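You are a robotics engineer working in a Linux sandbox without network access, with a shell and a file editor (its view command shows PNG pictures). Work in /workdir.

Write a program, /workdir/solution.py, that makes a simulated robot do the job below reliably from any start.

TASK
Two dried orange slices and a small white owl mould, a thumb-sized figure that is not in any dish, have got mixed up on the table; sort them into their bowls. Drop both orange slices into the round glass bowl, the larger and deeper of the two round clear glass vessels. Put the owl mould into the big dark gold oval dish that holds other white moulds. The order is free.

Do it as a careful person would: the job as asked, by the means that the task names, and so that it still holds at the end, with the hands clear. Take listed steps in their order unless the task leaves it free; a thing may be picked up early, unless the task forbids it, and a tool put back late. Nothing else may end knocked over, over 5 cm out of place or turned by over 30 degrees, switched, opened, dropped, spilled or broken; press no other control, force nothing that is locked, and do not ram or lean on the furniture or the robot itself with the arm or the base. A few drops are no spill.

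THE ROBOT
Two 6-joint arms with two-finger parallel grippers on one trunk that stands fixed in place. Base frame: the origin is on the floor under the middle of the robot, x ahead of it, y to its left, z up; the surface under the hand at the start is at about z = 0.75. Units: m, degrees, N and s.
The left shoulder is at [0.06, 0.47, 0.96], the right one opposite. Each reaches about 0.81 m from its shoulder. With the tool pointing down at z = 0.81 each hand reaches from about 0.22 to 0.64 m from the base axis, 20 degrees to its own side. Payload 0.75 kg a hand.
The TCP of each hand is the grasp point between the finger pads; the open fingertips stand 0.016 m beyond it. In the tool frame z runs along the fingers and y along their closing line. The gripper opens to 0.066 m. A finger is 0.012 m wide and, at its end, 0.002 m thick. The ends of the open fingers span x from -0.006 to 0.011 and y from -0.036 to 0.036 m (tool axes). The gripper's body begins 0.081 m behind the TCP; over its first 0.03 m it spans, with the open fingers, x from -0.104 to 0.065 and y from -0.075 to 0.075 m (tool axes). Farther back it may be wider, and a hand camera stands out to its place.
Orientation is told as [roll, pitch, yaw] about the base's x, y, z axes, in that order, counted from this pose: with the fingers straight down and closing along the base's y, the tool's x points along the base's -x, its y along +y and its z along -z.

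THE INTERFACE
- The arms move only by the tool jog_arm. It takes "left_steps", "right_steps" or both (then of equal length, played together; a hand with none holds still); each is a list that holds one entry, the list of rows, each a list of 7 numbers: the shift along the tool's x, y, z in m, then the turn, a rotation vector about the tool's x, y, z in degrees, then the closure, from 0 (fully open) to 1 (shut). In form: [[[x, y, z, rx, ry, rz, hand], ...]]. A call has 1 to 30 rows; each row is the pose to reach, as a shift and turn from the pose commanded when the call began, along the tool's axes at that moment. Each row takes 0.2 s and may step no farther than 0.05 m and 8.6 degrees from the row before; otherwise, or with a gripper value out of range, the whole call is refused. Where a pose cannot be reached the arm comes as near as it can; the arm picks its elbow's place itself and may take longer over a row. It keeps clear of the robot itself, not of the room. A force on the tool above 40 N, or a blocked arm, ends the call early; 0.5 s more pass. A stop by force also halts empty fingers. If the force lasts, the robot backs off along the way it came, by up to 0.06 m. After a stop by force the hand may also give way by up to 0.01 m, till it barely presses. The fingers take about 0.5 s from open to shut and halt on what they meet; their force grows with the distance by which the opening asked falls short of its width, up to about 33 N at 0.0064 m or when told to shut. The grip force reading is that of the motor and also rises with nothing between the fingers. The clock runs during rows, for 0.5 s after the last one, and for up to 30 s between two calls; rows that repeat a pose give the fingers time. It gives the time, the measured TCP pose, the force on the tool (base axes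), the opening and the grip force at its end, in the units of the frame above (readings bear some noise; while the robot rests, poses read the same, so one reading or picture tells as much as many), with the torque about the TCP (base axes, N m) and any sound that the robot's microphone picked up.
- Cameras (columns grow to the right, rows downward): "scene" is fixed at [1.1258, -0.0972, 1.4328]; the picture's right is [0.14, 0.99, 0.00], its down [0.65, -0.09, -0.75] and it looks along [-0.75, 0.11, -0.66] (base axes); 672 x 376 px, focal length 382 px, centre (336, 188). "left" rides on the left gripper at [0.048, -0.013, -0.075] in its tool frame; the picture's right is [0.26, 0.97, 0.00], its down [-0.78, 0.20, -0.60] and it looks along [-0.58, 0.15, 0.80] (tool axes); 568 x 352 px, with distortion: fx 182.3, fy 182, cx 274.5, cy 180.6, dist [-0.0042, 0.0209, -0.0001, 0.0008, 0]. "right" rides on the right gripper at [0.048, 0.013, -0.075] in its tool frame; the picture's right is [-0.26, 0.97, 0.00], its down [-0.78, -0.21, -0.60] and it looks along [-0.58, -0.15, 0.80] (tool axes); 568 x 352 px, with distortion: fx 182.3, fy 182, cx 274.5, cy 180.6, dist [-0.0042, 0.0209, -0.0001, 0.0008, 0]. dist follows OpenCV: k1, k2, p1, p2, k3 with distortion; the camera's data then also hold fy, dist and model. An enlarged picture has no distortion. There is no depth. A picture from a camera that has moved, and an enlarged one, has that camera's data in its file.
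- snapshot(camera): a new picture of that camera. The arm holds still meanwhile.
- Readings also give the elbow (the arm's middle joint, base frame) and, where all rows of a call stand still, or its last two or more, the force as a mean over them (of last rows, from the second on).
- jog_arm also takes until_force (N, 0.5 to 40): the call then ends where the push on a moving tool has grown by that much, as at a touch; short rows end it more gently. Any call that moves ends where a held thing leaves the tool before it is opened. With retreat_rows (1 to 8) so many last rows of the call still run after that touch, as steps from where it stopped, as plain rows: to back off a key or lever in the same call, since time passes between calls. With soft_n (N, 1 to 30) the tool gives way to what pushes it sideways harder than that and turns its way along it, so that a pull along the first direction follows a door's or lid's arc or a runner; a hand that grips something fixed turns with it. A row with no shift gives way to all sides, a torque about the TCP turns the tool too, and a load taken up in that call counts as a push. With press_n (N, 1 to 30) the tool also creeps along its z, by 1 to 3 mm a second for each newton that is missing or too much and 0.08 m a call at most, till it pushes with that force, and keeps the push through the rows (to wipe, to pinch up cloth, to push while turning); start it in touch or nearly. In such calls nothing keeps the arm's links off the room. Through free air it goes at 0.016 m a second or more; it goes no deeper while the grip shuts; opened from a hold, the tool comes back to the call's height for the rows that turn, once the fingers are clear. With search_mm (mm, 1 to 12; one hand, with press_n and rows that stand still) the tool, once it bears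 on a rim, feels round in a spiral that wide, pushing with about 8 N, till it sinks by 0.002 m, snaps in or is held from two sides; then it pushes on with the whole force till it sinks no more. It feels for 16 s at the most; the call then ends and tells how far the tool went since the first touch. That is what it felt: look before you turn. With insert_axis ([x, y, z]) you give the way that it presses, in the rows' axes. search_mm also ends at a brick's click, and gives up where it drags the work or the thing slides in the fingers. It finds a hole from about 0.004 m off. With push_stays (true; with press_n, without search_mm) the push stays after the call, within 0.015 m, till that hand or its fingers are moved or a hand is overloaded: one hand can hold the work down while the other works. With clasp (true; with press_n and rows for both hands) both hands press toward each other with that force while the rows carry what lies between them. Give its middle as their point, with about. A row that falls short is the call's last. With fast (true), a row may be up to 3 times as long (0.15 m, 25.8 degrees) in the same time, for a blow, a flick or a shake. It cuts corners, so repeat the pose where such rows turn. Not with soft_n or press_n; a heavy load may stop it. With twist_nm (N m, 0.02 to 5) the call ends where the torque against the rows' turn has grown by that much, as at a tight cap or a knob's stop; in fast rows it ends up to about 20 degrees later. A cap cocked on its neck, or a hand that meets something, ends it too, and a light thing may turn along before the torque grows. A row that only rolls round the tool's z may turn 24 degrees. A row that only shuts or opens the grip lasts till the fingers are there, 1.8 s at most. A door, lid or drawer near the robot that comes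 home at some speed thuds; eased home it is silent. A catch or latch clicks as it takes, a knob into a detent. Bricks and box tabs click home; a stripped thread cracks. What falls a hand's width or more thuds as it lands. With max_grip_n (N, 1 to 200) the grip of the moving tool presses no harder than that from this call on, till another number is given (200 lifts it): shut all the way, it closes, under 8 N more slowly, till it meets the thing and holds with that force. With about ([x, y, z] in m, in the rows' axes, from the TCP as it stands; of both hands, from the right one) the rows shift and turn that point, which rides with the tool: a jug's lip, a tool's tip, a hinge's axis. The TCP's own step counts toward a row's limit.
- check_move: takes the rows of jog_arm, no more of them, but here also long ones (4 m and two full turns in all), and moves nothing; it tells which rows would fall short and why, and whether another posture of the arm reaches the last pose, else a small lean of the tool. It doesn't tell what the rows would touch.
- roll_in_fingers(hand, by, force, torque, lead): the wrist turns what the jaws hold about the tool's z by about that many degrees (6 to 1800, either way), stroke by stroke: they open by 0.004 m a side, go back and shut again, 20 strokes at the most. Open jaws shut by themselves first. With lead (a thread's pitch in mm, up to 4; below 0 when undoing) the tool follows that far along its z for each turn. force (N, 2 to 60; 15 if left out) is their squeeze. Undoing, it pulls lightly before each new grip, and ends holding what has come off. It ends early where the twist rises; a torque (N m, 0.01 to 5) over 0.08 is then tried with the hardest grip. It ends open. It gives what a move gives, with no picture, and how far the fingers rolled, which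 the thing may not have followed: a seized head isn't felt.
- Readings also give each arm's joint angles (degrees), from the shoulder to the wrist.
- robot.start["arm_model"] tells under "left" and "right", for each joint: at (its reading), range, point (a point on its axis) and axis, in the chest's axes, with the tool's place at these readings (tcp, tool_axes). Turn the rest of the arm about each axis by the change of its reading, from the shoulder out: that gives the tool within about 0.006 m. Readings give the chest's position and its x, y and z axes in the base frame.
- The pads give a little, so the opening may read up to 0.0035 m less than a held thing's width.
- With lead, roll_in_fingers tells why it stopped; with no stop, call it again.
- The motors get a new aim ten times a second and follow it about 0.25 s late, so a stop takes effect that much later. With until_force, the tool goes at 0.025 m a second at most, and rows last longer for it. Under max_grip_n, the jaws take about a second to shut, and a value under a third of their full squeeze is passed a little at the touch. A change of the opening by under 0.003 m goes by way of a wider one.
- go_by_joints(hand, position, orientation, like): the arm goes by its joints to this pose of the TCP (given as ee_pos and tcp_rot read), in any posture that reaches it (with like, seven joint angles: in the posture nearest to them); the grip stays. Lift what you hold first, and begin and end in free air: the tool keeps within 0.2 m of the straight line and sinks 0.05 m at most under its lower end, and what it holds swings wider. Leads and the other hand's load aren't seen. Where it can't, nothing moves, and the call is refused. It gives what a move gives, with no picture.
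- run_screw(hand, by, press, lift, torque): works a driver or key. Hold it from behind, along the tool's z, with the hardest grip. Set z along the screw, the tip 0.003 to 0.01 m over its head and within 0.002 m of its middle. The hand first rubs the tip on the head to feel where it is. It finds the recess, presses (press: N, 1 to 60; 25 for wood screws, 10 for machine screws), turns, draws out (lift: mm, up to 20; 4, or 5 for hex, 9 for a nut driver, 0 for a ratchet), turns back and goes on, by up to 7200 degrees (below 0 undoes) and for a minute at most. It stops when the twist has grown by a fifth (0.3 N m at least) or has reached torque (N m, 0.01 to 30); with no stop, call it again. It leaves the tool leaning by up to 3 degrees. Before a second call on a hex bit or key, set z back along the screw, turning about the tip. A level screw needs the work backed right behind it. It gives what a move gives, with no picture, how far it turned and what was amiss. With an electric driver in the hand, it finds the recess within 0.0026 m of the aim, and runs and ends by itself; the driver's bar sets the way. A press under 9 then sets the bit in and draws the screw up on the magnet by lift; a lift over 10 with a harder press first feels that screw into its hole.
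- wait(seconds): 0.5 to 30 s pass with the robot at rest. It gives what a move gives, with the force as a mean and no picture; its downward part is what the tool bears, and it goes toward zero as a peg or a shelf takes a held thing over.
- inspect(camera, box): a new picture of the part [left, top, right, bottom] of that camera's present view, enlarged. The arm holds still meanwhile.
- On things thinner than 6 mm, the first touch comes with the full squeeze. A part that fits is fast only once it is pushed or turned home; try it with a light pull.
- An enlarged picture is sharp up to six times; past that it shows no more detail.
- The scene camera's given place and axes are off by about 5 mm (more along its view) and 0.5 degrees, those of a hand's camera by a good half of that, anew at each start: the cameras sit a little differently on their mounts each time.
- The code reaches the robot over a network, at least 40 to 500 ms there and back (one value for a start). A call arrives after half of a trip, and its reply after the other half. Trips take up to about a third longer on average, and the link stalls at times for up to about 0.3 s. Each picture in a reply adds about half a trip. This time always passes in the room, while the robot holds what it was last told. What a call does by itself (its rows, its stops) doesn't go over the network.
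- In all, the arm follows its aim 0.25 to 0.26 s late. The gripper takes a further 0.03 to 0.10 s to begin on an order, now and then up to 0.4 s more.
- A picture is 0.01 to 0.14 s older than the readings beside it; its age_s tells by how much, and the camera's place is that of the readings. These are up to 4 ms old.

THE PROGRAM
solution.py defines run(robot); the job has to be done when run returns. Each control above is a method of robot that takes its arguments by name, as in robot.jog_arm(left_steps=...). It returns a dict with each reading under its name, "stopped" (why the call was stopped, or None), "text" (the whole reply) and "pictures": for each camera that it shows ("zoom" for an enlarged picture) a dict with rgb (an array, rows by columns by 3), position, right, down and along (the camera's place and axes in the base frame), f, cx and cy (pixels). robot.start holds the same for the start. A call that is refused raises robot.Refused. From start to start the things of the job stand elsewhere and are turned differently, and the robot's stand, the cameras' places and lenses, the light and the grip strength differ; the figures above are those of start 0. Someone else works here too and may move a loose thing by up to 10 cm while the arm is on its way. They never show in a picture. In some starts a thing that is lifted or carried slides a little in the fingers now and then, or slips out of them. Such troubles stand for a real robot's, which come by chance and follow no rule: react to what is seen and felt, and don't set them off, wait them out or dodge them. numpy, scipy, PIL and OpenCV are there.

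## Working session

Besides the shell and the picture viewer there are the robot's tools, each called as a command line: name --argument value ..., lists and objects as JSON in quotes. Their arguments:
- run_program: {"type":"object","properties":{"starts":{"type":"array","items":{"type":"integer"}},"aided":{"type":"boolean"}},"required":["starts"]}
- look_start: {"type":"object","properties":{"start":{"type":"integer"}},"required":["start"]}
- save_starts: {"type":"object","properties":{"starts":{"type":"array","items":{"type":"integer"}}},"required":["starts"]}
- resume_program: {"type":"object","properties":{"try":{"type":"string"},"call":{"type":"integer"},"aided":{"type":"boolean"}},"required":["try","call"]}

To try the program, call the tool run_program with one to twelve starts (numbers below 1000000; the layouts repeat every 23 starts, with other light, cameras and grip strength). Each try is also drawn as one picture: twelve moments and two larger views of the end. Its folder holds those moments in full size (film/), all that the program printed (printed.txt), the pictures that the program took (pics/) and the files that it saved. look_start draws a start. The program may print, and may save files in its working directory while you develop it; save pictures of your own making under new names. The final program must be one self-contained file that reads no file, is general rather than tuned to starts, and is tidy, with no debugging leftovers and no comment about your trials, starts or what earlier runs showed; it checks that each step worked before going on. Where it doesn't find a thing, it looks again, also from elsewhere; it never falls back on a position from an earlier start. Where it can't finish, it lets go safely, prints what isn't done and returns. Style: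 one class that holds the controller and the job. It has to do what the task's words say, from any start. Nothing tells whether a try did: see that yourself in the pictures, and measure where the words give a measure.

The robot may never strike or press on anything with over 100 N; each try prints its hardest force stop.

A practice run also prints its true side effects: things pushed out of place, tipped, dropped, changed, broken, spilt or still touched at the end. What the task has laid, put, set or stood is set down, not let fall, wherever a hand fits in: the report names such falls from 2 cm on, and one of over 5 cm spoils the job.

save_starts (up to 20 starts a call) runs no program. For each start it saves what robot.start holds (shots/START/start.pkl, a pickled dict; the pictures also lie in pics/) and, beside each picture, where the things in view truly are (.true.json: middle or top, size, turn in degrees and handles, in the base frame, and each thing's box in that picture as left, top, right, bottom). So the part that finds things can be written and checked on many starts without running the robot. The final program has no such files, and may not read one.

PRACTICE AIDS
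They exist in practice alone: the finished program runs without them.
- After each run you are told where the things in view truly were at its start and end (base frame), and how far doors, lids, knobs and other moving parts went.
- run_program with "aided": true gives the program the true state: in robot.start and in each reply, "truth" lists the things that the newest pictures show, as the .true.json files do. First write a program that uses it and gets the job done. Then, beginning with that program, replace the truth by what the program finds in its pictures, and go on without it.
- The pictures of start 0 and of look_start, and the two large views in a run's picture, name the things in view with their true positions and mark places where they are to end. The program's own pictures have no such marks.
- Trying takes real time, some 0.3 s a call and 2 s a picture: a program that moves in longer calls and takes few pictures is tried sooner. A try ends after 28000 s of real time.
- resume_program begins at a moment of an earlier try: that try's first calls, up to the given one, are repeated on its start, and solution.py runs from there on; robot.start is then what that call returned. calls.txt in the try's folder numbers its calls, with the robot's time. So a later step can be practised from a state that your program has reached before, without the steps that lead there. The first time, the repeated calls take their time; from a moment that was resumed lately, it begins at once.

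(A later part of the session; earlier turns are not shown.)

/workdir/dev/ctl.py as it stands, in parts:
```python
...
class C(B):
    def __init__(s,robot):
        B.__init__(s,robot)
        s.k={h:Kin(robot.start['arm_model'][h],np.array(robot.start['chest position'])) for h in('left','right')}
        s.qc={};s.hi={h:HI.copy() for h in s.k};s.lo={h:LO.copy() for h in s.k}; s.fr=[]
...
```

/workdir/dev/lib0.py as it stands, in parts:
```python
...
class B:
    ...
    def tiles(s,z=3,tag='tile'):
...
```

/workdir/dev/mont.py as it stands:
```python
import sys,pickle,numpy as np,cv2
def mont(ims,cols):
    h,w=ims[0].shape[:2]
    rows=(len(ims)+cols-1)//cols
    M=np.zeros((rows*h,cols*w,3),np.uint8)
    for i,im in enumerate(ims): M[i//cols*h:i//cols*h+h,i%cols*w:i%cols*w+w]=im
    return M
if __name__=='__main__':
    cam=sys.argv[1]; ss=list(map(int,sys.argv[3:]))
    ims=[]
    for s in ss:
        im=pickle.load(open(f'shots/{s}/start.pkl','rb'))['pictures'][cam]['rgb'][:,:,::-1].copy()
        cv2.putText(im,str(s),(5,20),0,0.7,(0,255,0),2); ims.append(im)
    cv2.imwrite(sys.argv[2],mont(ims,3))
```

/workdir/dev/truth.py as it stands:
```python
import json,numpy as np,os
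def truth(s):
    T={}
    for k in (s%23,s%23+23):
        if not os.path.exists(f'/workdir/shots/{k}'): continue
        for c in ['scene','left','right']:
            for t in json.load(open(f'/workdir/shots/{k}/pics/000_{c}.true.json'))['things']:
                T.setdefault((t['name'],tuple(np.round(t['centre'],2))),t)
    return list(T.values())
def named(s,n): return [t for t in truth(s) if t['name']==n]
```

View /workdir/dev/a.png

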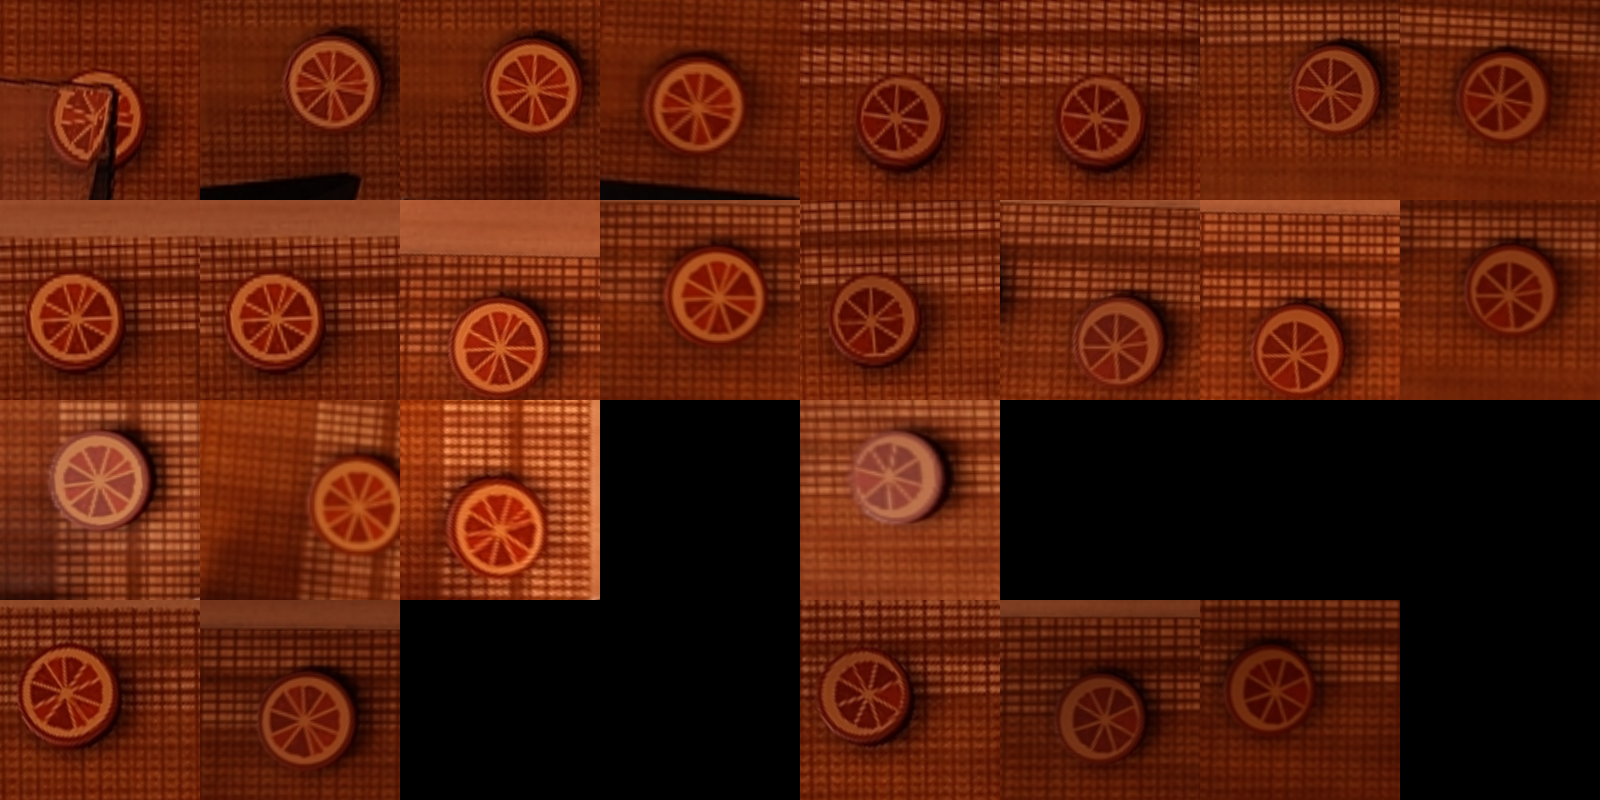

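View /workdir/dev/b.png

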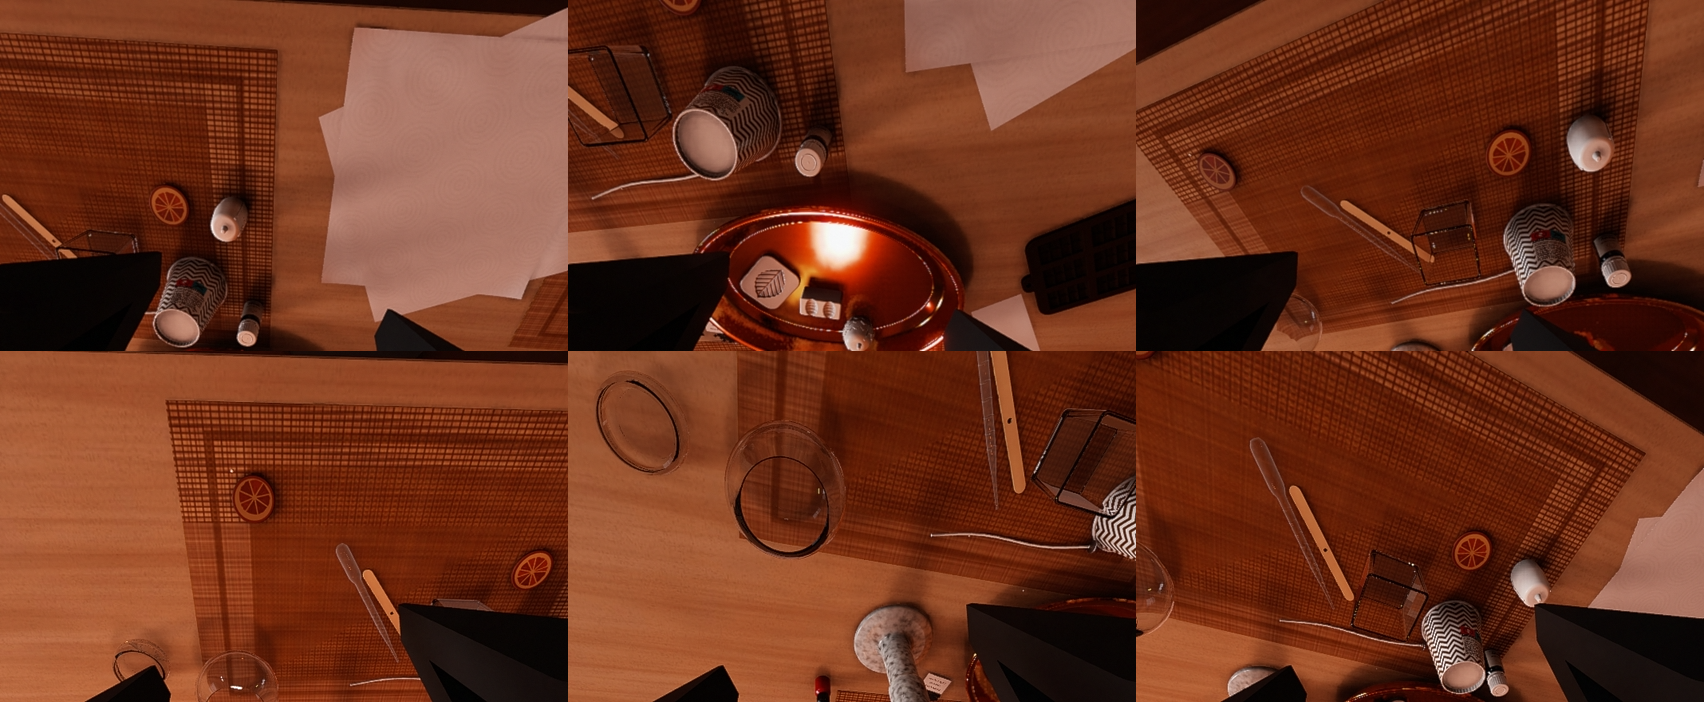

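```bash
mkdir -p /workdir/src; cd /workdir; cat > src/a_head.py <<'E'
"""Sort two dried orange slices into the round glass bowl and the owl mould into the oval dish.

The scene camera gives a map of the table.  Every hand picture is matched to that
map, which tells where the hand truly is, and the views together give the things
and the heights around them.  Each grasp and release is planned against those
heights, corrected by a close look, and checked before the next step.
"""
from types import SimpleNamespace as Record

import cv2
import numpy as np
from scipy import ndimage
from scipy.optimize import least_squares, minimize
from scipy.spatial.transform import Rotation

TABLE = 0.751
AREA = (0.12, 0.88, -0.56, 0.52)  # mapped part of the table: x from, x to, y from, y to
SIDE = {"left": 1, "right": -1}
DOWN = np.diag([-1.0, 1.0, -1.0])  # tool axes with the fingers straight down
UP = np.array([0.0, 0.0, 1.0])
FULL_OPENING = 0.066
E
cat > src/b_geo.py <<'E'


# ---------------------------------------------------------------- views and maps

def turn(rotvec):
    return cv2.Rodrigues(np.asarray(rotvec, float))[0]


def turn_vector(rot):
    return Rotation.from_matrix(rot).as_rotvec()


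def make_view(picture):
    """A picture without distortion, with its camera and a mask of usable pixels."""
    axes = np.stack([picture["right"], picture["down"], picture["along"]], 1)
    lens = np.array([[picture["f"], 0, picture["cx"] - 0.5], [0, picture["f"], picture["cy"] - 0.5], [0, 0, 1]])
    return Record(rgb=picture["rgb"], mask=np.ones(picture["rgb"].shape[:2], np.uint8), lens=lens,
                  pos=np.array(picture["position"], float), rot=Rotation.from_matrix(axes).as_matrix())


def altered(record, **fields):
    return Record(**{**vars(record), **fields})


def join_tiles(tiles):
    """One large view from enlarged parts of the same camera's picture."""
    f = tiles[0].lens[0, 0]
    corners = np.concatenate([(np.array([[0, 0], t.mask.shape[::-1]]) - t.lens[:2, 2]) * f / t.lens[0, 0]
                              for t in tiles])
    low, size = corners.min(0), tuple(np.ptp(corners, axis=0).astype(int))
    lens = np.array([[f, 0, -low[0]], [0, f, -low[1]], [0, 0, 1]])
    total, weight = np.zeros((size[1], size[0], 3), np.float32), np.zeros(size[::-1], np.float32)
    for tile in tiles:
        warp = lens @ np.linalg.inv(tile.lens)
        blend = cv2.distanceTransform(np.pad(tile.mask[1:-1, 1:-1], 1), cv2.DIST_L2, 3)
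        blend = cv2.warpPerspective(blend, warp, size)
        total += cv2.warpPerspective(tile.rgb, warp, size, borderMode=cv2.BORDER_REPLICATE) * blend[..., None]
        weight += blend
    rgb = (total / np.maximum(weight, 1e-6)[..., None]).astype(np.uint8)
    return altered(tiles[0], rgb=rgb, mask=(weight > 0).astype(np.uint8), lens=lens)


def project(view, points):
    local = (np.asarray(points) - view.pos) @ view.rot
    return local[..., :2] / np.maximum(local[..., 2:], 1e-3) * view.lens[0, 0] + view.lens[:2, 2]


def on_plane(origin, rays, z):
    return origin + rays * ((z - origin[2]) / rays[..., 2:])


def make_grid(area, step):
    """Cells over a part of the table: rows run along x, columns along y."""
    return Record(origin=np.array([area[0], area[2]]), step=step,
                  shape=(round((area[1] - area[0]) / step) + 1, round((area[3] - area[2]) / step) + 1))


def grid_around(xy, reach, step):
    return make_grid((xy[0] - reach, xy[0] + reach, xy[1] - reach, xy[1] + reach), step)


def cell_places(grid):
    return np.moveaxis(np.indices(grid.shape), 0, -1) * grid.step + grid.origin


def look_up(image, grid, points):
    cells = np.rint((np.asarray(points)[..., :2] - grid.origin) / grid.step).astype(int)
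    return image[np.clip(cells[..., 0], 0, grid.shape[0] - 1), np.clip(cells[..., 1], 0, grid.shape[1] - 1)]


def plane_warp(view, grid, z):
    """The homography from (column, row) of a level grid to the view's pixels."""
    place = np.array([[0, grid.step, grid.origin[0]], [grid.step, 0, grid.origin[1]], [0, 0, z]])
    return view.lens @ view.rot.T @ (place - np.outer(view.pos, [0, 0, 1]))


def from_above(view, grid, z, image=None):
    """The view laid onto a level grid, and where that is valid."""
    warp, size = plane_warp(view, grid, z), grid.shape[::-1]
    image = view.rgb if image is None else image
    flat = cv2.warpPerspective(image, warp, size, flags=cv2.INTER_LINEAR | cv2.WARP_INVERSE_MAP)
    seen = cv2.warpPerspective(view.mask, warp, size, flags=cv2.INTER_NEAREST | cv2.WARP_INVERSE_MAP) > 0
    rows, columns = np.ogrid[:grid.shape[0], :grid.shape[1]]
    return flat, seen & (warp[2, 0] * columns + warp[2, 1] * rows + warp[2, 2] > 0)


def smoothed_for(view, step, image):
    """The image blurred just enough to be sampled at this step on the table."""
    pixels = step * view.lens[0, 0] / (1.2 * (view.pos[2] - TABLE))
    return cv2.GaussianBlur(image, (0, 0), 0.45 * pixels) if pixels > 1.3 else image


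def log_grey(view):
    return np.log(view.rgb.astype(np.float32).mean(2) + 12)


def masked_blur(image, seen, sigma):
    weight = seen.astype(np.float32)
    return cv2.GaussianBlur(image * weight, (0, 0), sigma) / (cv2.GaussianBlur(weight, (0, 0), sigma) + 1e-4)


def texture(view, grid, fine, coarse):
    """The pattern on the table as this view shows it, free of shading."""
    grey, seen = from_above(view, grid, TABLE, smoothed_for(view, grid.step, log_grey(view)))
    band = masked_blur(grey, seen, fine / grid.step) - masked_blur(grey, seen, coarse / grid.step)
    return np.tanh(band / 0.1) * seen, seen


def finger_corners(opening):
    """Corner points of the two fingers in tool axes."""
    sections = [(0.016, 0.006, 0.003), (-0.040, 0.028, 0.029), (-0.081, 0.028, 0.029)]
    return [np.array([[sx * half, sy * (opening / 2 + out), z] for z, half, thick in sections
                      for sx in (-1, 1) for out in (0, thick)]) for sy in (-1, 1)]


def hide(view, points, margin):
    """Mask out what the convex body with these corners covers."""
    hull = cv2.convexHull(np.clip(project(view, points), -9000, 9000).astype(np.int32))
    cv2.fillConvexPoly(view.mask, hull, 0)
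    cv2.polylines(view.mask, [hull], True, 0, max(1, int(2 * margin * view.lens[0, 0])))


# ---------------------------------------------------------------- where the cameras truly are

MAP = make_grid(AREA, 0.001)


def shifted(view, change, pivot):
    """The view moved by change[:3] and turned by change[3:] about a point."""
    rot = turn(change[3:])
    return altered(view, pos=pivot + change[:3] + rot @ (view.pos - pivot), rot=rot @ view.rot)


def match_patches(view, chart, search):
    """Pairs of table points: where the view puts a patch, and where the map has it."""
    pattern, seen = texture(view, MAP, 0.0012, 0.008)
    height = view.pos[2] - TABLE
    half = int(np.clip(90 * height, 12, 24))
    whole = cv2.erode(seen.astype(np.uint8), np.ones((2 * half + 1,) * 2, np.uint8), borderValue=0) > 0
    whole &= chart.seen & (np.linalg.norm(chart.places - view.pos[:2], axis=2) < 1.3 * height + 0.02)
    edge, stride = half + search, max(8, int(np.sqrt(whole.sum() / 220)))
    pairs = []
    for i, j in np.argwhere(whole[edge:-edge:stride, edge:-edge:stride]) * stride + edge:
        patch = pattern[i - half:i + half + 1, j - half:j + half + 1]
        fit = cv2.matchTemplate(chart.pattern[i - edge:i + edge + 1, j - edge:j + edge + 1], patch,
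                                cv2.TM_CCOEFF_NORMED)
        _, best, _, (b, a) = cv2.minMaxLoc(fit)
        if best > 0.45 and 0 < min(a, b) and max(a, b) < 2 * search:
            before, after = fit[[a - 1, a], [b, b - 1]], fit[[a + 1, a], [b, b + 1]]
            peak = np.array([a, b]) + (after - before) / (2 * (2 * best - before - after) + 1e-6)
            here = chart.places[i, j]
            pairs.append([[*here, TABLE], [*(here + (peak - search) * MAP.step), TABLE]])
    return np.array(pairs).reshape(-1, 2, 3)


def make_chart(scene):
    pattern, seen = texture(scene, MAP, 0.0012, 0.008)
    return Record(pattern=pattern, seen=seen, places=cell_places(MAP))


def register(view, tcp, chart, rough):
    """The view with its true pose on the map, and the matches behind it; None if it does not match."""
    spread = np.repeat([0.02, 0.06] if rough else [0.003, 0.012], 3)
    stages = ((45, 0.003), (8, 0.0015)) if rough else ((9, 0.0015), (3, 0.001))
    change, fitted = np.zeros(6), view
    for search, tolerance in stages:
        pairs = match_patches(fitted, chart, search)
        if len(pairs) < 10:
            return None
        flat = (pairs[..., :2] * 1000).astype(np.float32)
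        _, good = cv2.findHomography(flat[:, 0].copy(), flat[:, 1].copy(), cv2.RANSAC, tolerance * 1000)
        if good is None or good.sum() < max(10, 0.25 * len(pairs)):
            return None
        pairs = pairs[good.ravel() > 0]
        rays, targets = (pairs[:, 0] - fitted.pos) @ fitted.rot, pairs[:, 1]

        def misfit(x):
            moved = shifted(view, x, tcp)
            slip = on_plane(moved.pos, rays @ moved.rot.T, TABLE) - targets
            return np.r_[slip[:, :2].ravel() / 0.001, x / spread]

        change = least_squares(misfit, change, x_scale=spread).x
        fitted = shifted(view, change, tcp)
    if np.abs(change / spread).max() > 4:
        return None
    return altered(fitted, rays=rays, targets=targets, change=change)


def adjust_scene(scene, sightings):
    """The scene view, corrected so that it agrees with the hands' views and readings.

    A sighting is (hand, view as read, TCP as read, view as registered)."""
    hands = list(SIDE)
    scene_rays = [(fitted.targets[::2] - scene.pos) @ scene.rot for *_, fitted in sightings]
    spread = np.r_[np.repeat([0.007, 0.008], 3), np.tile(np.repeat([0.006, 0.05], 3), 2),
                   np.tile(np.repeat([0.0015, 0.008], 3), len(sightings))]

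    def misfit(x):
        parts = x.reshape(-1, 6)
        camera, slips = shifted(scene, parts[0], scene.pos), [x / spread]
        for k, (hand, view, tcp, fitted) in enumerate(sightings):
            moved = shifted(view, parts[1 + hands.index(hand)] + parts[3 + k], tcp)
            slip = (on_plane(moved.pos, fitted.rays[::2] @ moved.rot.T, TABLE)
                    - on_plane(camera.pos, scene_rays[k] @ camera.rot.T, TABLE))
            slips.append(slip[:, :2].ravel() / 0.0008)
        return np.concatenate(slips)

    return shifted(scene, least_squares(misfit, np.zeros(len(spread)), x_scale=spread).x[:6], scene.pos)
E
cat > dev/load.py <<'E'
import sys,pickle,time,os,glob; sys.path.insert(0,'/workdir/dev')
for f in sorted(glob.glob('/workdir/src/[a-d]_*.py')): exec(compile(open(f).read(),f,'exec'))
from truth import *
from mont import mont
np.set_printoptions(precision=3,suppress=True,linewidth=200)
def prep(s,force=False):
    fn=f'/workdir/dev/cache_{s}.pkl'
    if os.path.exists(fn) and not force: return pickle.load(open(fn,'rb'))
    L=pickle.load(open(f'/workdir/runs/007_start{s}/log.pkl','rb'))
    scene=join_tiles([make_view(e['pic']) for e in L if e['tag']=='tile'])
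    chart=make_chart(scene); S=[]
    for e in L:
        if e['tag']!='view': continue
        h=e['cam'];st=e['state']; v=make_view(e['pic'])
        p=np.array(st[h+'_ee_pos']);R=Rotation.from_euler('xyz',st[h+'_tcp_rot'],degrees=True).as_matrix()@DOWN
        for f in finger_corners(0.066): hide(v,p+f@R.T,0.04)
        r=register(v,p,chart,True)
        if r is None: print(s,'fail'); continue
        S.append((h,v,p,r))
    sc2=adjust_scene(scene,S); chart=make_chart(sc2)
    V=[]
    for h,v,p,r in S:
        r2=register(v,p,chart,True); V.append(r2)
        print(s,h,len(r.rays),len(r2.rays),(r.change[:3]*1000).round(1),np.degrees(r.change[3:]).round(1),'->',(r2.change[:3]*1000).round(1),np.degrees(r2.change[3:]).round(1))
    print(s,'scene',(sc2.pos-scene.pos)*1000,np.degrees(turn_vector(sc2.rot@scene.rot.T)))
    pickle.dump([sc2]+V,open(fn,'wb'))
    return [sc2]+V
E
cat > dev/t2.py <<'E'
exec(open('dev/load.py').read())
t=time.time()
for s in (0,8,9): V=prep(s,True)
print(time.time()-t)
ims=[]
for v in V[1:]:
    im=v.rgb.copy(); im[v.mask==0,1]+=60; ims.append(im)
cv2.imwrite('dev/a.png',mont(ims[1::3],2)[:,:,::-1])
E
python3 dev/t2.py
```

```text
0 left 126 130 [ 9.7 -9.6 -5.3] [-0.6 -1.2 -0.6] -> [-2.  -5.8 -3.8] [-1.1 -1.9 -0.6]
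0 left 44 47 [  7.9 -11.9  -6.7] [ 0.6 -1.5 -0.6] -> [-1.1 -6.1 -5. ] [-0.2 -2.  -0.6]
0 left 52 50 [ 6.5 -5.3 -2.9] [-1.5 -1.1 -0.9] -> [-1.9 -5.7 -0.6] [-1.4 -1.2 -0.6]
0 right 109 107 [10.8  5.4 -5.1] [-1.2 -1.1  2.5] -> [ 1.2  2.8 -2.7] [-0.9 -1.6  2.9]
0 right 75 79 [ 5.   0.4 -2.5] [-1.  -1.3  2.4] -> [ 0.8 -0.4 -1. ] [-0.9 -1.2  2.8]
0 right 56 57 [ 8.1  3.2 -4.1] [-0.7 -2.   2.1] -> [-0.1  2.6 -2.6] [-0.6 -2.2  2.4]
0 scene [ 2.386  5.211 -2.682] [-0.1    0.441  0.305]
8 left 150 139 [-7.9 -3.3  3.1] [-4.8  0.6  4.4] -> [ 0.4 -1.2 -0.1] [-4.5  0.5  4.5]
8 left 47 53 [-6.3 -3.5  7.9] [-4.8  0.3  4.1] -> [ 2.3 -0.4  4.4] [-4.8  0.4  4.2]
8 left 92 87 [-10.3  -7.    6.7] [-4.8  2.4  4. ] -> [-2.7 -0.8  1. ] [-5.   1.9  4. ]
8 right 113 115 [-9.1 -5.4  5.9] [1.3 1.9 1.2] -> [-1.6  3.5  0.6] [1.3 1.5 1.1]
8 right 64 64 [-11.5  -6.7   2.8] [1.7 0.9 1.5] -> [-3.7  2.7 -1.3] [1.5 0.8 1.4]
8 right 97 103 [-8.5 -7.6  4. ] [0.6 1.6 1.1] -> [1.2 0.9 1.8] [0.3 1.8 1. ]
8 scene [ 2.338 -2.932 -4.048] [ 0.159 -0.357  0.139]
9 left 182 185 [-4.8 11.6  4.8] [-1.8  1.9  2.7] -> [-5.   4.4  5.7] [-1.8  1.9  2.8]
9 left 76 77 [-4.6 12.2  4.4] [-2.4  1.3  2.1] -> [-2.   6.   5.6] [-2.4  1.8  2.3]
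9 left 133 134 [-4.2 13.9  2.9] [-1.2  2.3  2.4] -> [-3.6  6.3  4.4] [-1.1  2.5  2.5]
9 right 180 184 [ 1.   7.5 -5.3] [1.  2.9 0.6] -> [ 0.8 -0.7 -4.2] [1.  2.9 0.7]
9 right 73 69 [-1.3  6.7 -5.4] [1.7 1.7 1.1] -> [ 0.9 -0.3 -4.4] [1.6 2.  1.2]
9 right 138 135 [ 2.8  3.8 -6.3] [-0.1  2.7  0.7] -> [ 3.  -3.9 -5.6] [-0.   2.7  0.9]
9 scene [ 3.354 -4.724  0.366] [-0.07   0.201  0.1  ]
27.665117502212524
```

View /workdir/dev/a.png

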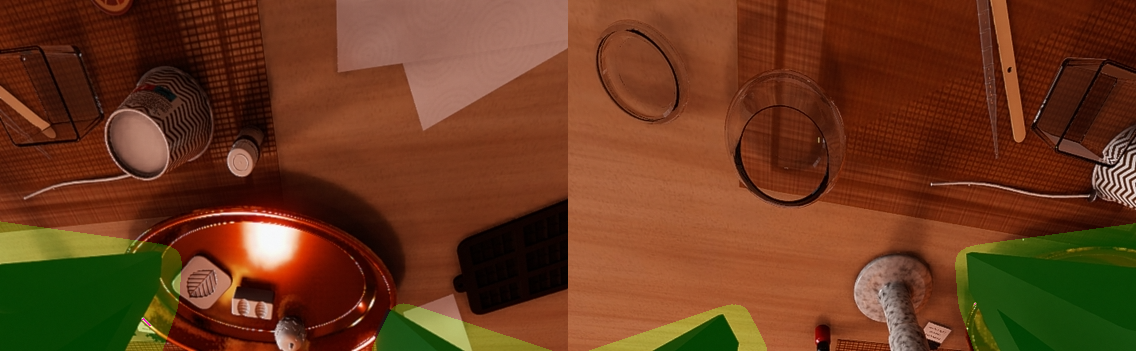

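```bash
cd /workdir && ls -la . src dev runs | head -100 && cat src/a_head.py src/b_geo.py
```

```text
.:
total 40
drwxr-xr-x  8 agent agent 4096 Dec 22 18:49 .
drwxr-xr-x 22 root  root  4096 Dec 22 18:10 ..
drwxr-xr-x  2 agent agent 4096 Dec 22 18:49 dev
drwxr-xr-x  2 agent agent 4096 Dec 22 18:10 pics
drwxr-xr-x 22 agent agent 4096 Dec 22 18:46 runs
drwxr-xr-x 42 agent agent 4096 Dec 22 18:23 shots
-rw-r--r--  1 agent agent 6385 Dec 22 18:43 solution.py
drwxr-xr-x  2 agent agent 4096 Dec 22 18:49 src
drwxr-xr-x  3 agent agent 4096 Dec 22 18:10 start0

dev:
total 37108
drwxr-xr-x 2 agent agent    4096 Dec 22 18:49 .
drwxr-xr-x 8 agent agent    4096 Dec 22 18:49 ..
-rw-r--r-- 1 agent agent  610438 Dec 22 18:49 a.png
-rw-r--r-- 1 agent agent   37102 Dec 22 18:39 acc_left.png
-rw-r--r-- 1 agent agent   36611 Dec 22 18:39 acc_right.png
-rw-r--r-- 1 agent agent 1926716 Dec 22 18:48 b.png
-rw-r--r-- 1 agent agent 8669002 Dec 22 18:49 cache_0.pkl
-rw-r--r-- 1 agent agent 8160154 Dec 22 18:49 cache_8.pkl
-rw-r--r-- 1 agent agent 9053146 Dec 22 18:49 cache_9.pkl
-rw-r--r-- 1 agent agent    1885 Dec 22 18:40 ctl.py
-rw-r--r-- 1 agent agent    3373 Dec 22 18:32 geo.py
-rw-r--r-- 1 agent agent    1067 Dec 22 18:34 kin.py
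-rw-r--r-- 1 agent agent    2411 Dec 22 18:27 lib0.py
-rw-r--r-- 1 agent agent    1431 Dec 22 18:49 load.py
-rw-r--r-- 1 agent agent 4732113 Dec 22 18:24 m1.png
-rw-r--r-- 1 agent agent 4705746 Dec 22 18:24 m2.png
-rw-r--r-- 1 agent agent     565 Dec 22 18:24 mont.py
-rw-r--r-- 1 agent agent     816 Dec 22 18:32 t1.py
-rw-r--r-- 1 agent agent     234 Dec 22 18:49 t2.py
-rw-r--r-- 1 agent agent     443 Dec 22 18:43 truth.py

runs:
total 88
drwxr-xr-x 22 agent agent 4096 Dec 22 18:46 .
drwxr-xr-x  8 agent agent 4096 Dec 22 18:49 ..
drwxr-xr-x  4 agent agent 4096 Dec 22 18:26 003_start0
drwxr-xr-x  4 agent agent 4096 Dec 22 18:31 004_start0
drwxr-xr-x  4 agent agent 4096 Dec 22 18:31 004_start13
drwxr-xr-x  4 agent agent 4096 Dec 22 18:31 004_start3
drwxr-xr-x  4 agent agent 4096 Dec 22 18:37 005_start0
drwxr-xr-x  4 agent agent 4096 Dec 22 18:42 006_start0
drwxr-xr-x  4 agent agent 4096 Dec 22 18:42 006_start1
drwxr-xr-x  4 agent agent 4096 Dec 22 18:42 006_start8
drwxr-xr-x  4 agent agent 4096 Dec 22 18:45 007_start0
drwxr-xr-x  4 agent agent 4096 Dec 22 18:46 007_start1
drwxr-xr-x  4 agent agent 4096 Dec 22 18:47 007_start10
drwxr-xr-x  4 agent agent 4096 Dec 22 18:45 007_start11
drwxr-xr-x  4 agent agent 4096 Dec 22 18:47 007_start2
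drwxr-xr-x  4 agent agent 4096 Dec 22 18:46 007_start3
drwxr-xr-x  4 agent agent 4096 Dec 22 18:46 007_start4
drwxr-xr-x  4 agent agent 4096 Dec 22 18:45 007_start5
drwxr-xr-x  4 agent agent 4096 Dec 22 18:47 007_start6
drwxr-xr-x  4 agent agent 4096 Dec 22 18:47 007_start7
drwxr-xr-x  4 agent agent 4096 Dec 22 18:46 007_start8
drwxr-xr-x  4 agent agent 4096 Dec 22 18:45 007_start9

src:
total 24
drwxr-xr-x 2 agent agent 4096 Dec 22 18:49 .
drwxr-xr-x 8 agent agent 4096 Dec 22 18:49 ..
-rw-r--r-- 1 agent agent  875 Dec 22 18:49 a_head.py
-rw-r--r-- 1 agent agent 9562 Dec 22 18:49 b_geo.py
"""Sort two dried orange slices into the round glass bowl and the owl mould into the oval dish.

The scene camera gives a map of the table.  Every hand picture is matched to that
map, which tells where the hand truly is, and the views together give the things
and the heights around them.  Each grasp and release is planned against those
heights, corrected by a close look, and checked before the next step.
"""
from types import SimpleNamespace as Record

import cv2
import numpy as np
from scipy import ndimage
from scipy.optimize import least_squares, minimize
from scipy.spatial.transform import Rotation

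TABLE = 0.751
AREA = (0.12, 0.88, -0.56, 0.52)  # mapped part of the table: x from, x to, y from, y to
SIDE = {"left": 1, "right": -1}
DOWN = np.diag([-1.0, 1.0, -1.0])  # tool axes with the fingers straight down
UP = np.array([0.0, 0.0, 1.0])
FULL_OPENING = 0.066


# ---------------------------------------------------------------- views and maps

def turn(rotvec):
    return cv2.Rodrigues(np.asarray(rotvec, float))[0]


def turn_vector(rot):
    return Rotation.from_matrix(rot).as_rotvec()


def make_view(picture):
    """A picture without distortion, with its camera and a mask of usable pixels."""
    axes = np.stack([picture["right"], picture["down"], picture["along"]], 1)
    lens = np.array([[picture["f"], 0, picture["cx"] - 0.5], [0, picture["f"], picture["cy"] - 0.5], [0, 0, 1]])
    return Record(rgb=picture["rgb"], mask=np.ones(picture["rgb"].shape[:2], np.uint8), lens=lens,
                  pos=np.array(picture["position"], float), rot=Rotation.from_matrix(axes).as_matrix())


def altered(record, **fields):
    return Record(**{**vars(record), **fields})


def join_tiles(tiles):
    """One large view from enlarged parts of the same camera's picture."""
    f = tiles[0].lens[0, 0]
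    corners = np.concatenate([(np.array([[0, 0], t.mask.shape[::-1]]) - t.lens[:2, 2]) * f / t.lens[0, 0]
                              for t in tiles])
    low, size = corners.min(0), tuple(np.ptp(corners, axis=0).astype(int))
    lens = np.array([[f, 0, -low[0]], [0, f, -low[1]], [0, 0, 1]])
    total, weight = np.zeros((size[1], size[0], 3), np.float32), np.zeros(size[::-1], np.float32)
    for tile in tiles:
        warp = lens @ np.linalg.inv(tile.lens)
        blend = cv2.distanceTransform(np.pad(tile.mask[1:-1, 1:-1], 1), cv2.DIST_L2, 3)
        blend = cv2.warpPerspective(blend, warp, size)
        total += cv2.warpPerspective(tile.rgb, warp, size, borderMode=cv2.BORDER_REPLICATE) * blend[..., None]
        weight += blend
    rgb = (total / np.maximum(weight, 1e-6)[..., None]).astype(np.uint8)
    return altered(tiles[0], rgb=rgb, mask=(weight > 0).astype(np.uint8), lens=lens)


def project(view, points):
    local = (np.asarray(points) - view.pos) @ view.rot
    return local[..., :2] / np.maximum(local[..., 2:], 1e-3) * view.lens[0, 0] + view.lens[:2, 2]


def on_plane(origin, rays, z):
    return origin + rays * ((z - origin[2]) / rays[..., 2:])


def make_grid(area, step):
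    """Cells over a part of the table: rows run along x, columns along y."""
    return Record(origin=np.array([area[0], area[2]]), step=step,
                  shape=(round((area[1] - area[0]) / step) + 1, round((area[3] - area[2]) / step) + 1))


def grid_around(xy, reach, step):
    return make_grid((xy[0] - reach, xy[0] + reach, xy[1] - reach, xy[1] + reach), step)


def cell_places(grid):
    return np.moveaxis(np.indices(grid.shape), 0, -1) * grid.step + grid.origin


def look_up(image, grid, points):
    cells = np.rint((np.asarray(points)[..., :2] - grid.origin) / grid.step).astype(int)
    return image[np.clip(cells[..., 0], 0, grid.shape[0] - 1), np.clip(cells[..., 1], 0, grid.shape[1] - 1)]


def plane_warp(view, grid, z):
    """The homography from (column, row) of a level grid to the view's pixels."""
    place = np.array([[0, grid.step, grid.origin[0]], [grid.step, 0, grid.origin[1]], [0, 0, z]])
    return view.lens @ view.rot.T @ (place - np.outer(view.pos, [0, 0, 1]))


def from_above(view, grid, z, image=None):
    """The view laid onto a level grid, and where that is valid."""
    warp, size = plane_warp(view, grid, z), grid.shape[::-1]
    image = view.rgb if image is None else image
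    flat = cv2.warpPerspective(image, warp, size, flags=cv2.INTER_LINEAR | cv2.WARP_INVERSE_MAP)
    seen = cv2.warpPerspective(view.mask, warp, size, flags=cv2.INTER_NEAREST | cv2.WARP_INVERSE_MAP) > 0
    rows, columns = np.ogrid[:grid.shape[0], :grid.shape[1]]
    return flat, seen & (warp[2, 0] * columns + warp[2, 1] * rows + warp[2, 2] > 0)


def smoothed_for(view, step, image):
    """The image blurred just enough to be sampled at this step on the table."""
    pixels = step * view.lens[0, 0] / (1.2 * (view.pos[2] - TABLE))
    return cv2.GaussianBlur(image, (0, 0), 0.45 * pixels) if pixels > 1.3 else image


def log_grey(view):
    return np.log(view.rgb.astype(np.float32).mean(2) + 12)


def masked_blur(image, seen, sigma):
    weight = seen.astype(np.float32)
    return cv2.GaussianBlur(image * weight, (0, 0), sigma) / (cv2.GaussianBlur(weight, (0, 0), sigma) + 1e-4)


def texture(view, grid, fine, coarse):
    """The pattern on the table as this view shows it, free of shading."""
    grey, seen = from_above(view, grid, TABLE, smoothed_for(view, grid.step, log_grey(view)))
    band = masked_blur(grey, seen, fine / grid.step) - masked_blur(grey, seen, coarse / grid.step)
    return np.tanh(band / 0.1) * seen, seen


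def finger_corners(opening):
    """Corner points of the two fingers in tool axes."""
    sections = [(0.016, 0.006, 0.003), (-0.040, 0.028, 0.029), (-0.081, 0.028, 0.029)]
    return [np.array([[sx * half, sy * (opening / 2 + out), z] for z, half, thick in sections
                      for sx in (-1, 1) for out in (0, thick)]) for sy in (-1, 1)]


def hide(view, points, margin):
    """Mask out what the convex body with these corners covers."""
    hull = cv2.convexHull(np.clip(project(view, points), -9000, 9000).astype(np.int32))
    cv2.fillConvexPoly(view.mask, hull, 0)
    cv2.polylines(view.mask, [hull], True, 0, max(1, int(2 * margin * view.lens[0, 0])))


# ---------------------------------------------------------------- where the cameras truly are

MAP = make_grid(AREA, 0.001)


def shifted(view, change, pivot):
    """The view moved by change[:3] and turned by change[3:] about a point."""
    rot = turn(change[3:])
    return altered(view, pos=pivot + change[:3] + rot @ (view.pos - pivot), rot=rot @ view.rot)


def match_patches(view, chart, search):
    """Pairs of table points: where the view puts a patch, and where the map has it."""
    pattern, seen = texture(view, MAP, 0.0012, 0.008)
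    height = view.pos[2] - TABLE
    half = int(np.clip(90 * height, 12, 24))
    whole = cv2.erode(seen.astype(np.uint8), np.ones((2 * half + 1,) * 2, np.uint8), borderValue=0) > 0
    whole &= chart.seen & (np.linalg.norm(chart.places - view.pos[:2], axis=2) < 1.3 * height + 0.02)
    edge, stride = half + search, max(8, int(np.sqrt(whole.sum() / 220)))
    pairs = []
    for i, j in np.argwhere(whole[edge:-edge:stride, edge:-edge:stride]) * stride + edge:
        patch = pattern[i - half:i + half + 1, j - half:j + half + 1]
        fit = cv2.matchTemplate(chart.pattern[i - edge:i + edge + 1, j - edge:j + edge + 1], patch,
                                cv2.TM_CCOEFF_NORMED)
        _, best, _, (b, a) = cv2.minMaxLoc(fit)
        if best > 0.45 and 0 < min(a, b) and max(a, b) < 2 * search:
            before, after = fit[[a - 1, a], [b, b - 1]], fit[[a + 1, a], [b, b + 1]]
            peak = np.array([a, b]) + (after - before) / (2 * (2 * best - before - after) + 1e-6)
            here = chart.places[i, j]
            pairs.append([[*here, TABLE], [*(here + (peak - search) * MAP.step), TABLE]])
    return np.array(pairs).reshape(-1, 2, 3)


def make_chart(scene):
    pattern, seen = texture(scene, MAP, 0.0012, 0.008)
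    return Record(pattern=pattern, seen=seen, places=cell_places(MAP))


def register(view, tcp, chart, rough):
    """The view with its true pose on the map, and the matches behind it; None if it does not match."""
    spread = np.repeat([0.02, 0.06] if rough else [0.003, 0.012], 3)
    stages = ((45, 0.003), (8, 0.0015)) if rough else ((9, 0.0015), (3, 0.001))
    change, fitted = np.zeros(6), view
    for search, tolerance in stages:
        pairs = match_patches(fitted, chart, search)
        if len(pairs) < 10:
            return None
        flat = (pairs[..., :2] * 1000).astype(np.float32)
        _, good = cv2.findHomography(flat[:, 0].copy(), flat[:, 1].copy(), cv2.RANSAC, tolerance * 1000)
        if good is None or good.sum() < max(10, 0.25 * len(pairs)):
            return None
        pairs = pairs[good.ravel() > 0]
        rays, targets = (pairs[:, 0] - fitted.pos) @ fitted.rot, pairs[:, 1]

        def misfit(x):
            moved = shifted(view, x, tcp)
            slip = on_plane(moved.pos, rays @ moved.rot.T, TABLE) - targets
            return np.r_[slip[:, :2].ravel() / 0.001, x / spread]

        change = least_squares(misfit, change, x_scale=spread).x
        fitted = shifted(view, change, tcp)
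    if np.abs(change / spread).max() > 4:
        return None
    return altered(fitted, rays=rays, targets=targets, change=change)


def adjust_scene(scene, sightings):
    """The scene view, corrected so that it agrees with the hands' views and readings.

    A sighting is (hand, view as read, TCP as read, view as registered)."""
    hands = list(SIDE)
    scene_rays = [(fitted.targets[::2] - scene.pos) @ scene.rot for *_, fitted in sightings]
    spread = np.r_[np.repeat([0.007, 0.008], 3), np.tile(np.repeat([0.006, 0.05], 3), 2),
                   np.tile(np.repeat([0.0015, 0.008], 3), len(sightings))]

    def misfit(x):
        parts = x.reshape(-1, 6)
        camera, slips = shifted(scene, parts[0], scene.pos), [x / spread]
        for k, (hand, view, tcp, fitted) in enumerate(sightings):
            moved = shifted(view, parts[1 + hands.index(hand)] + parts[3 + k], tcp)
            slip = (on_plane(moved.pos, fitted.rays[::2] @ moved.rot.T, TABLE)
                    - on_plane(camera.pos, scene_rays[k] @ camera.rot.T, TABLE))
            slips.append(slip[:, :2].ravel() / 0.0008)
        return np.concatenate(slips)

    return shifted(scene, least_squares(misfit, np.zeros(len(spread)), x_scale=spread).x[:6], scene.pos)
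```

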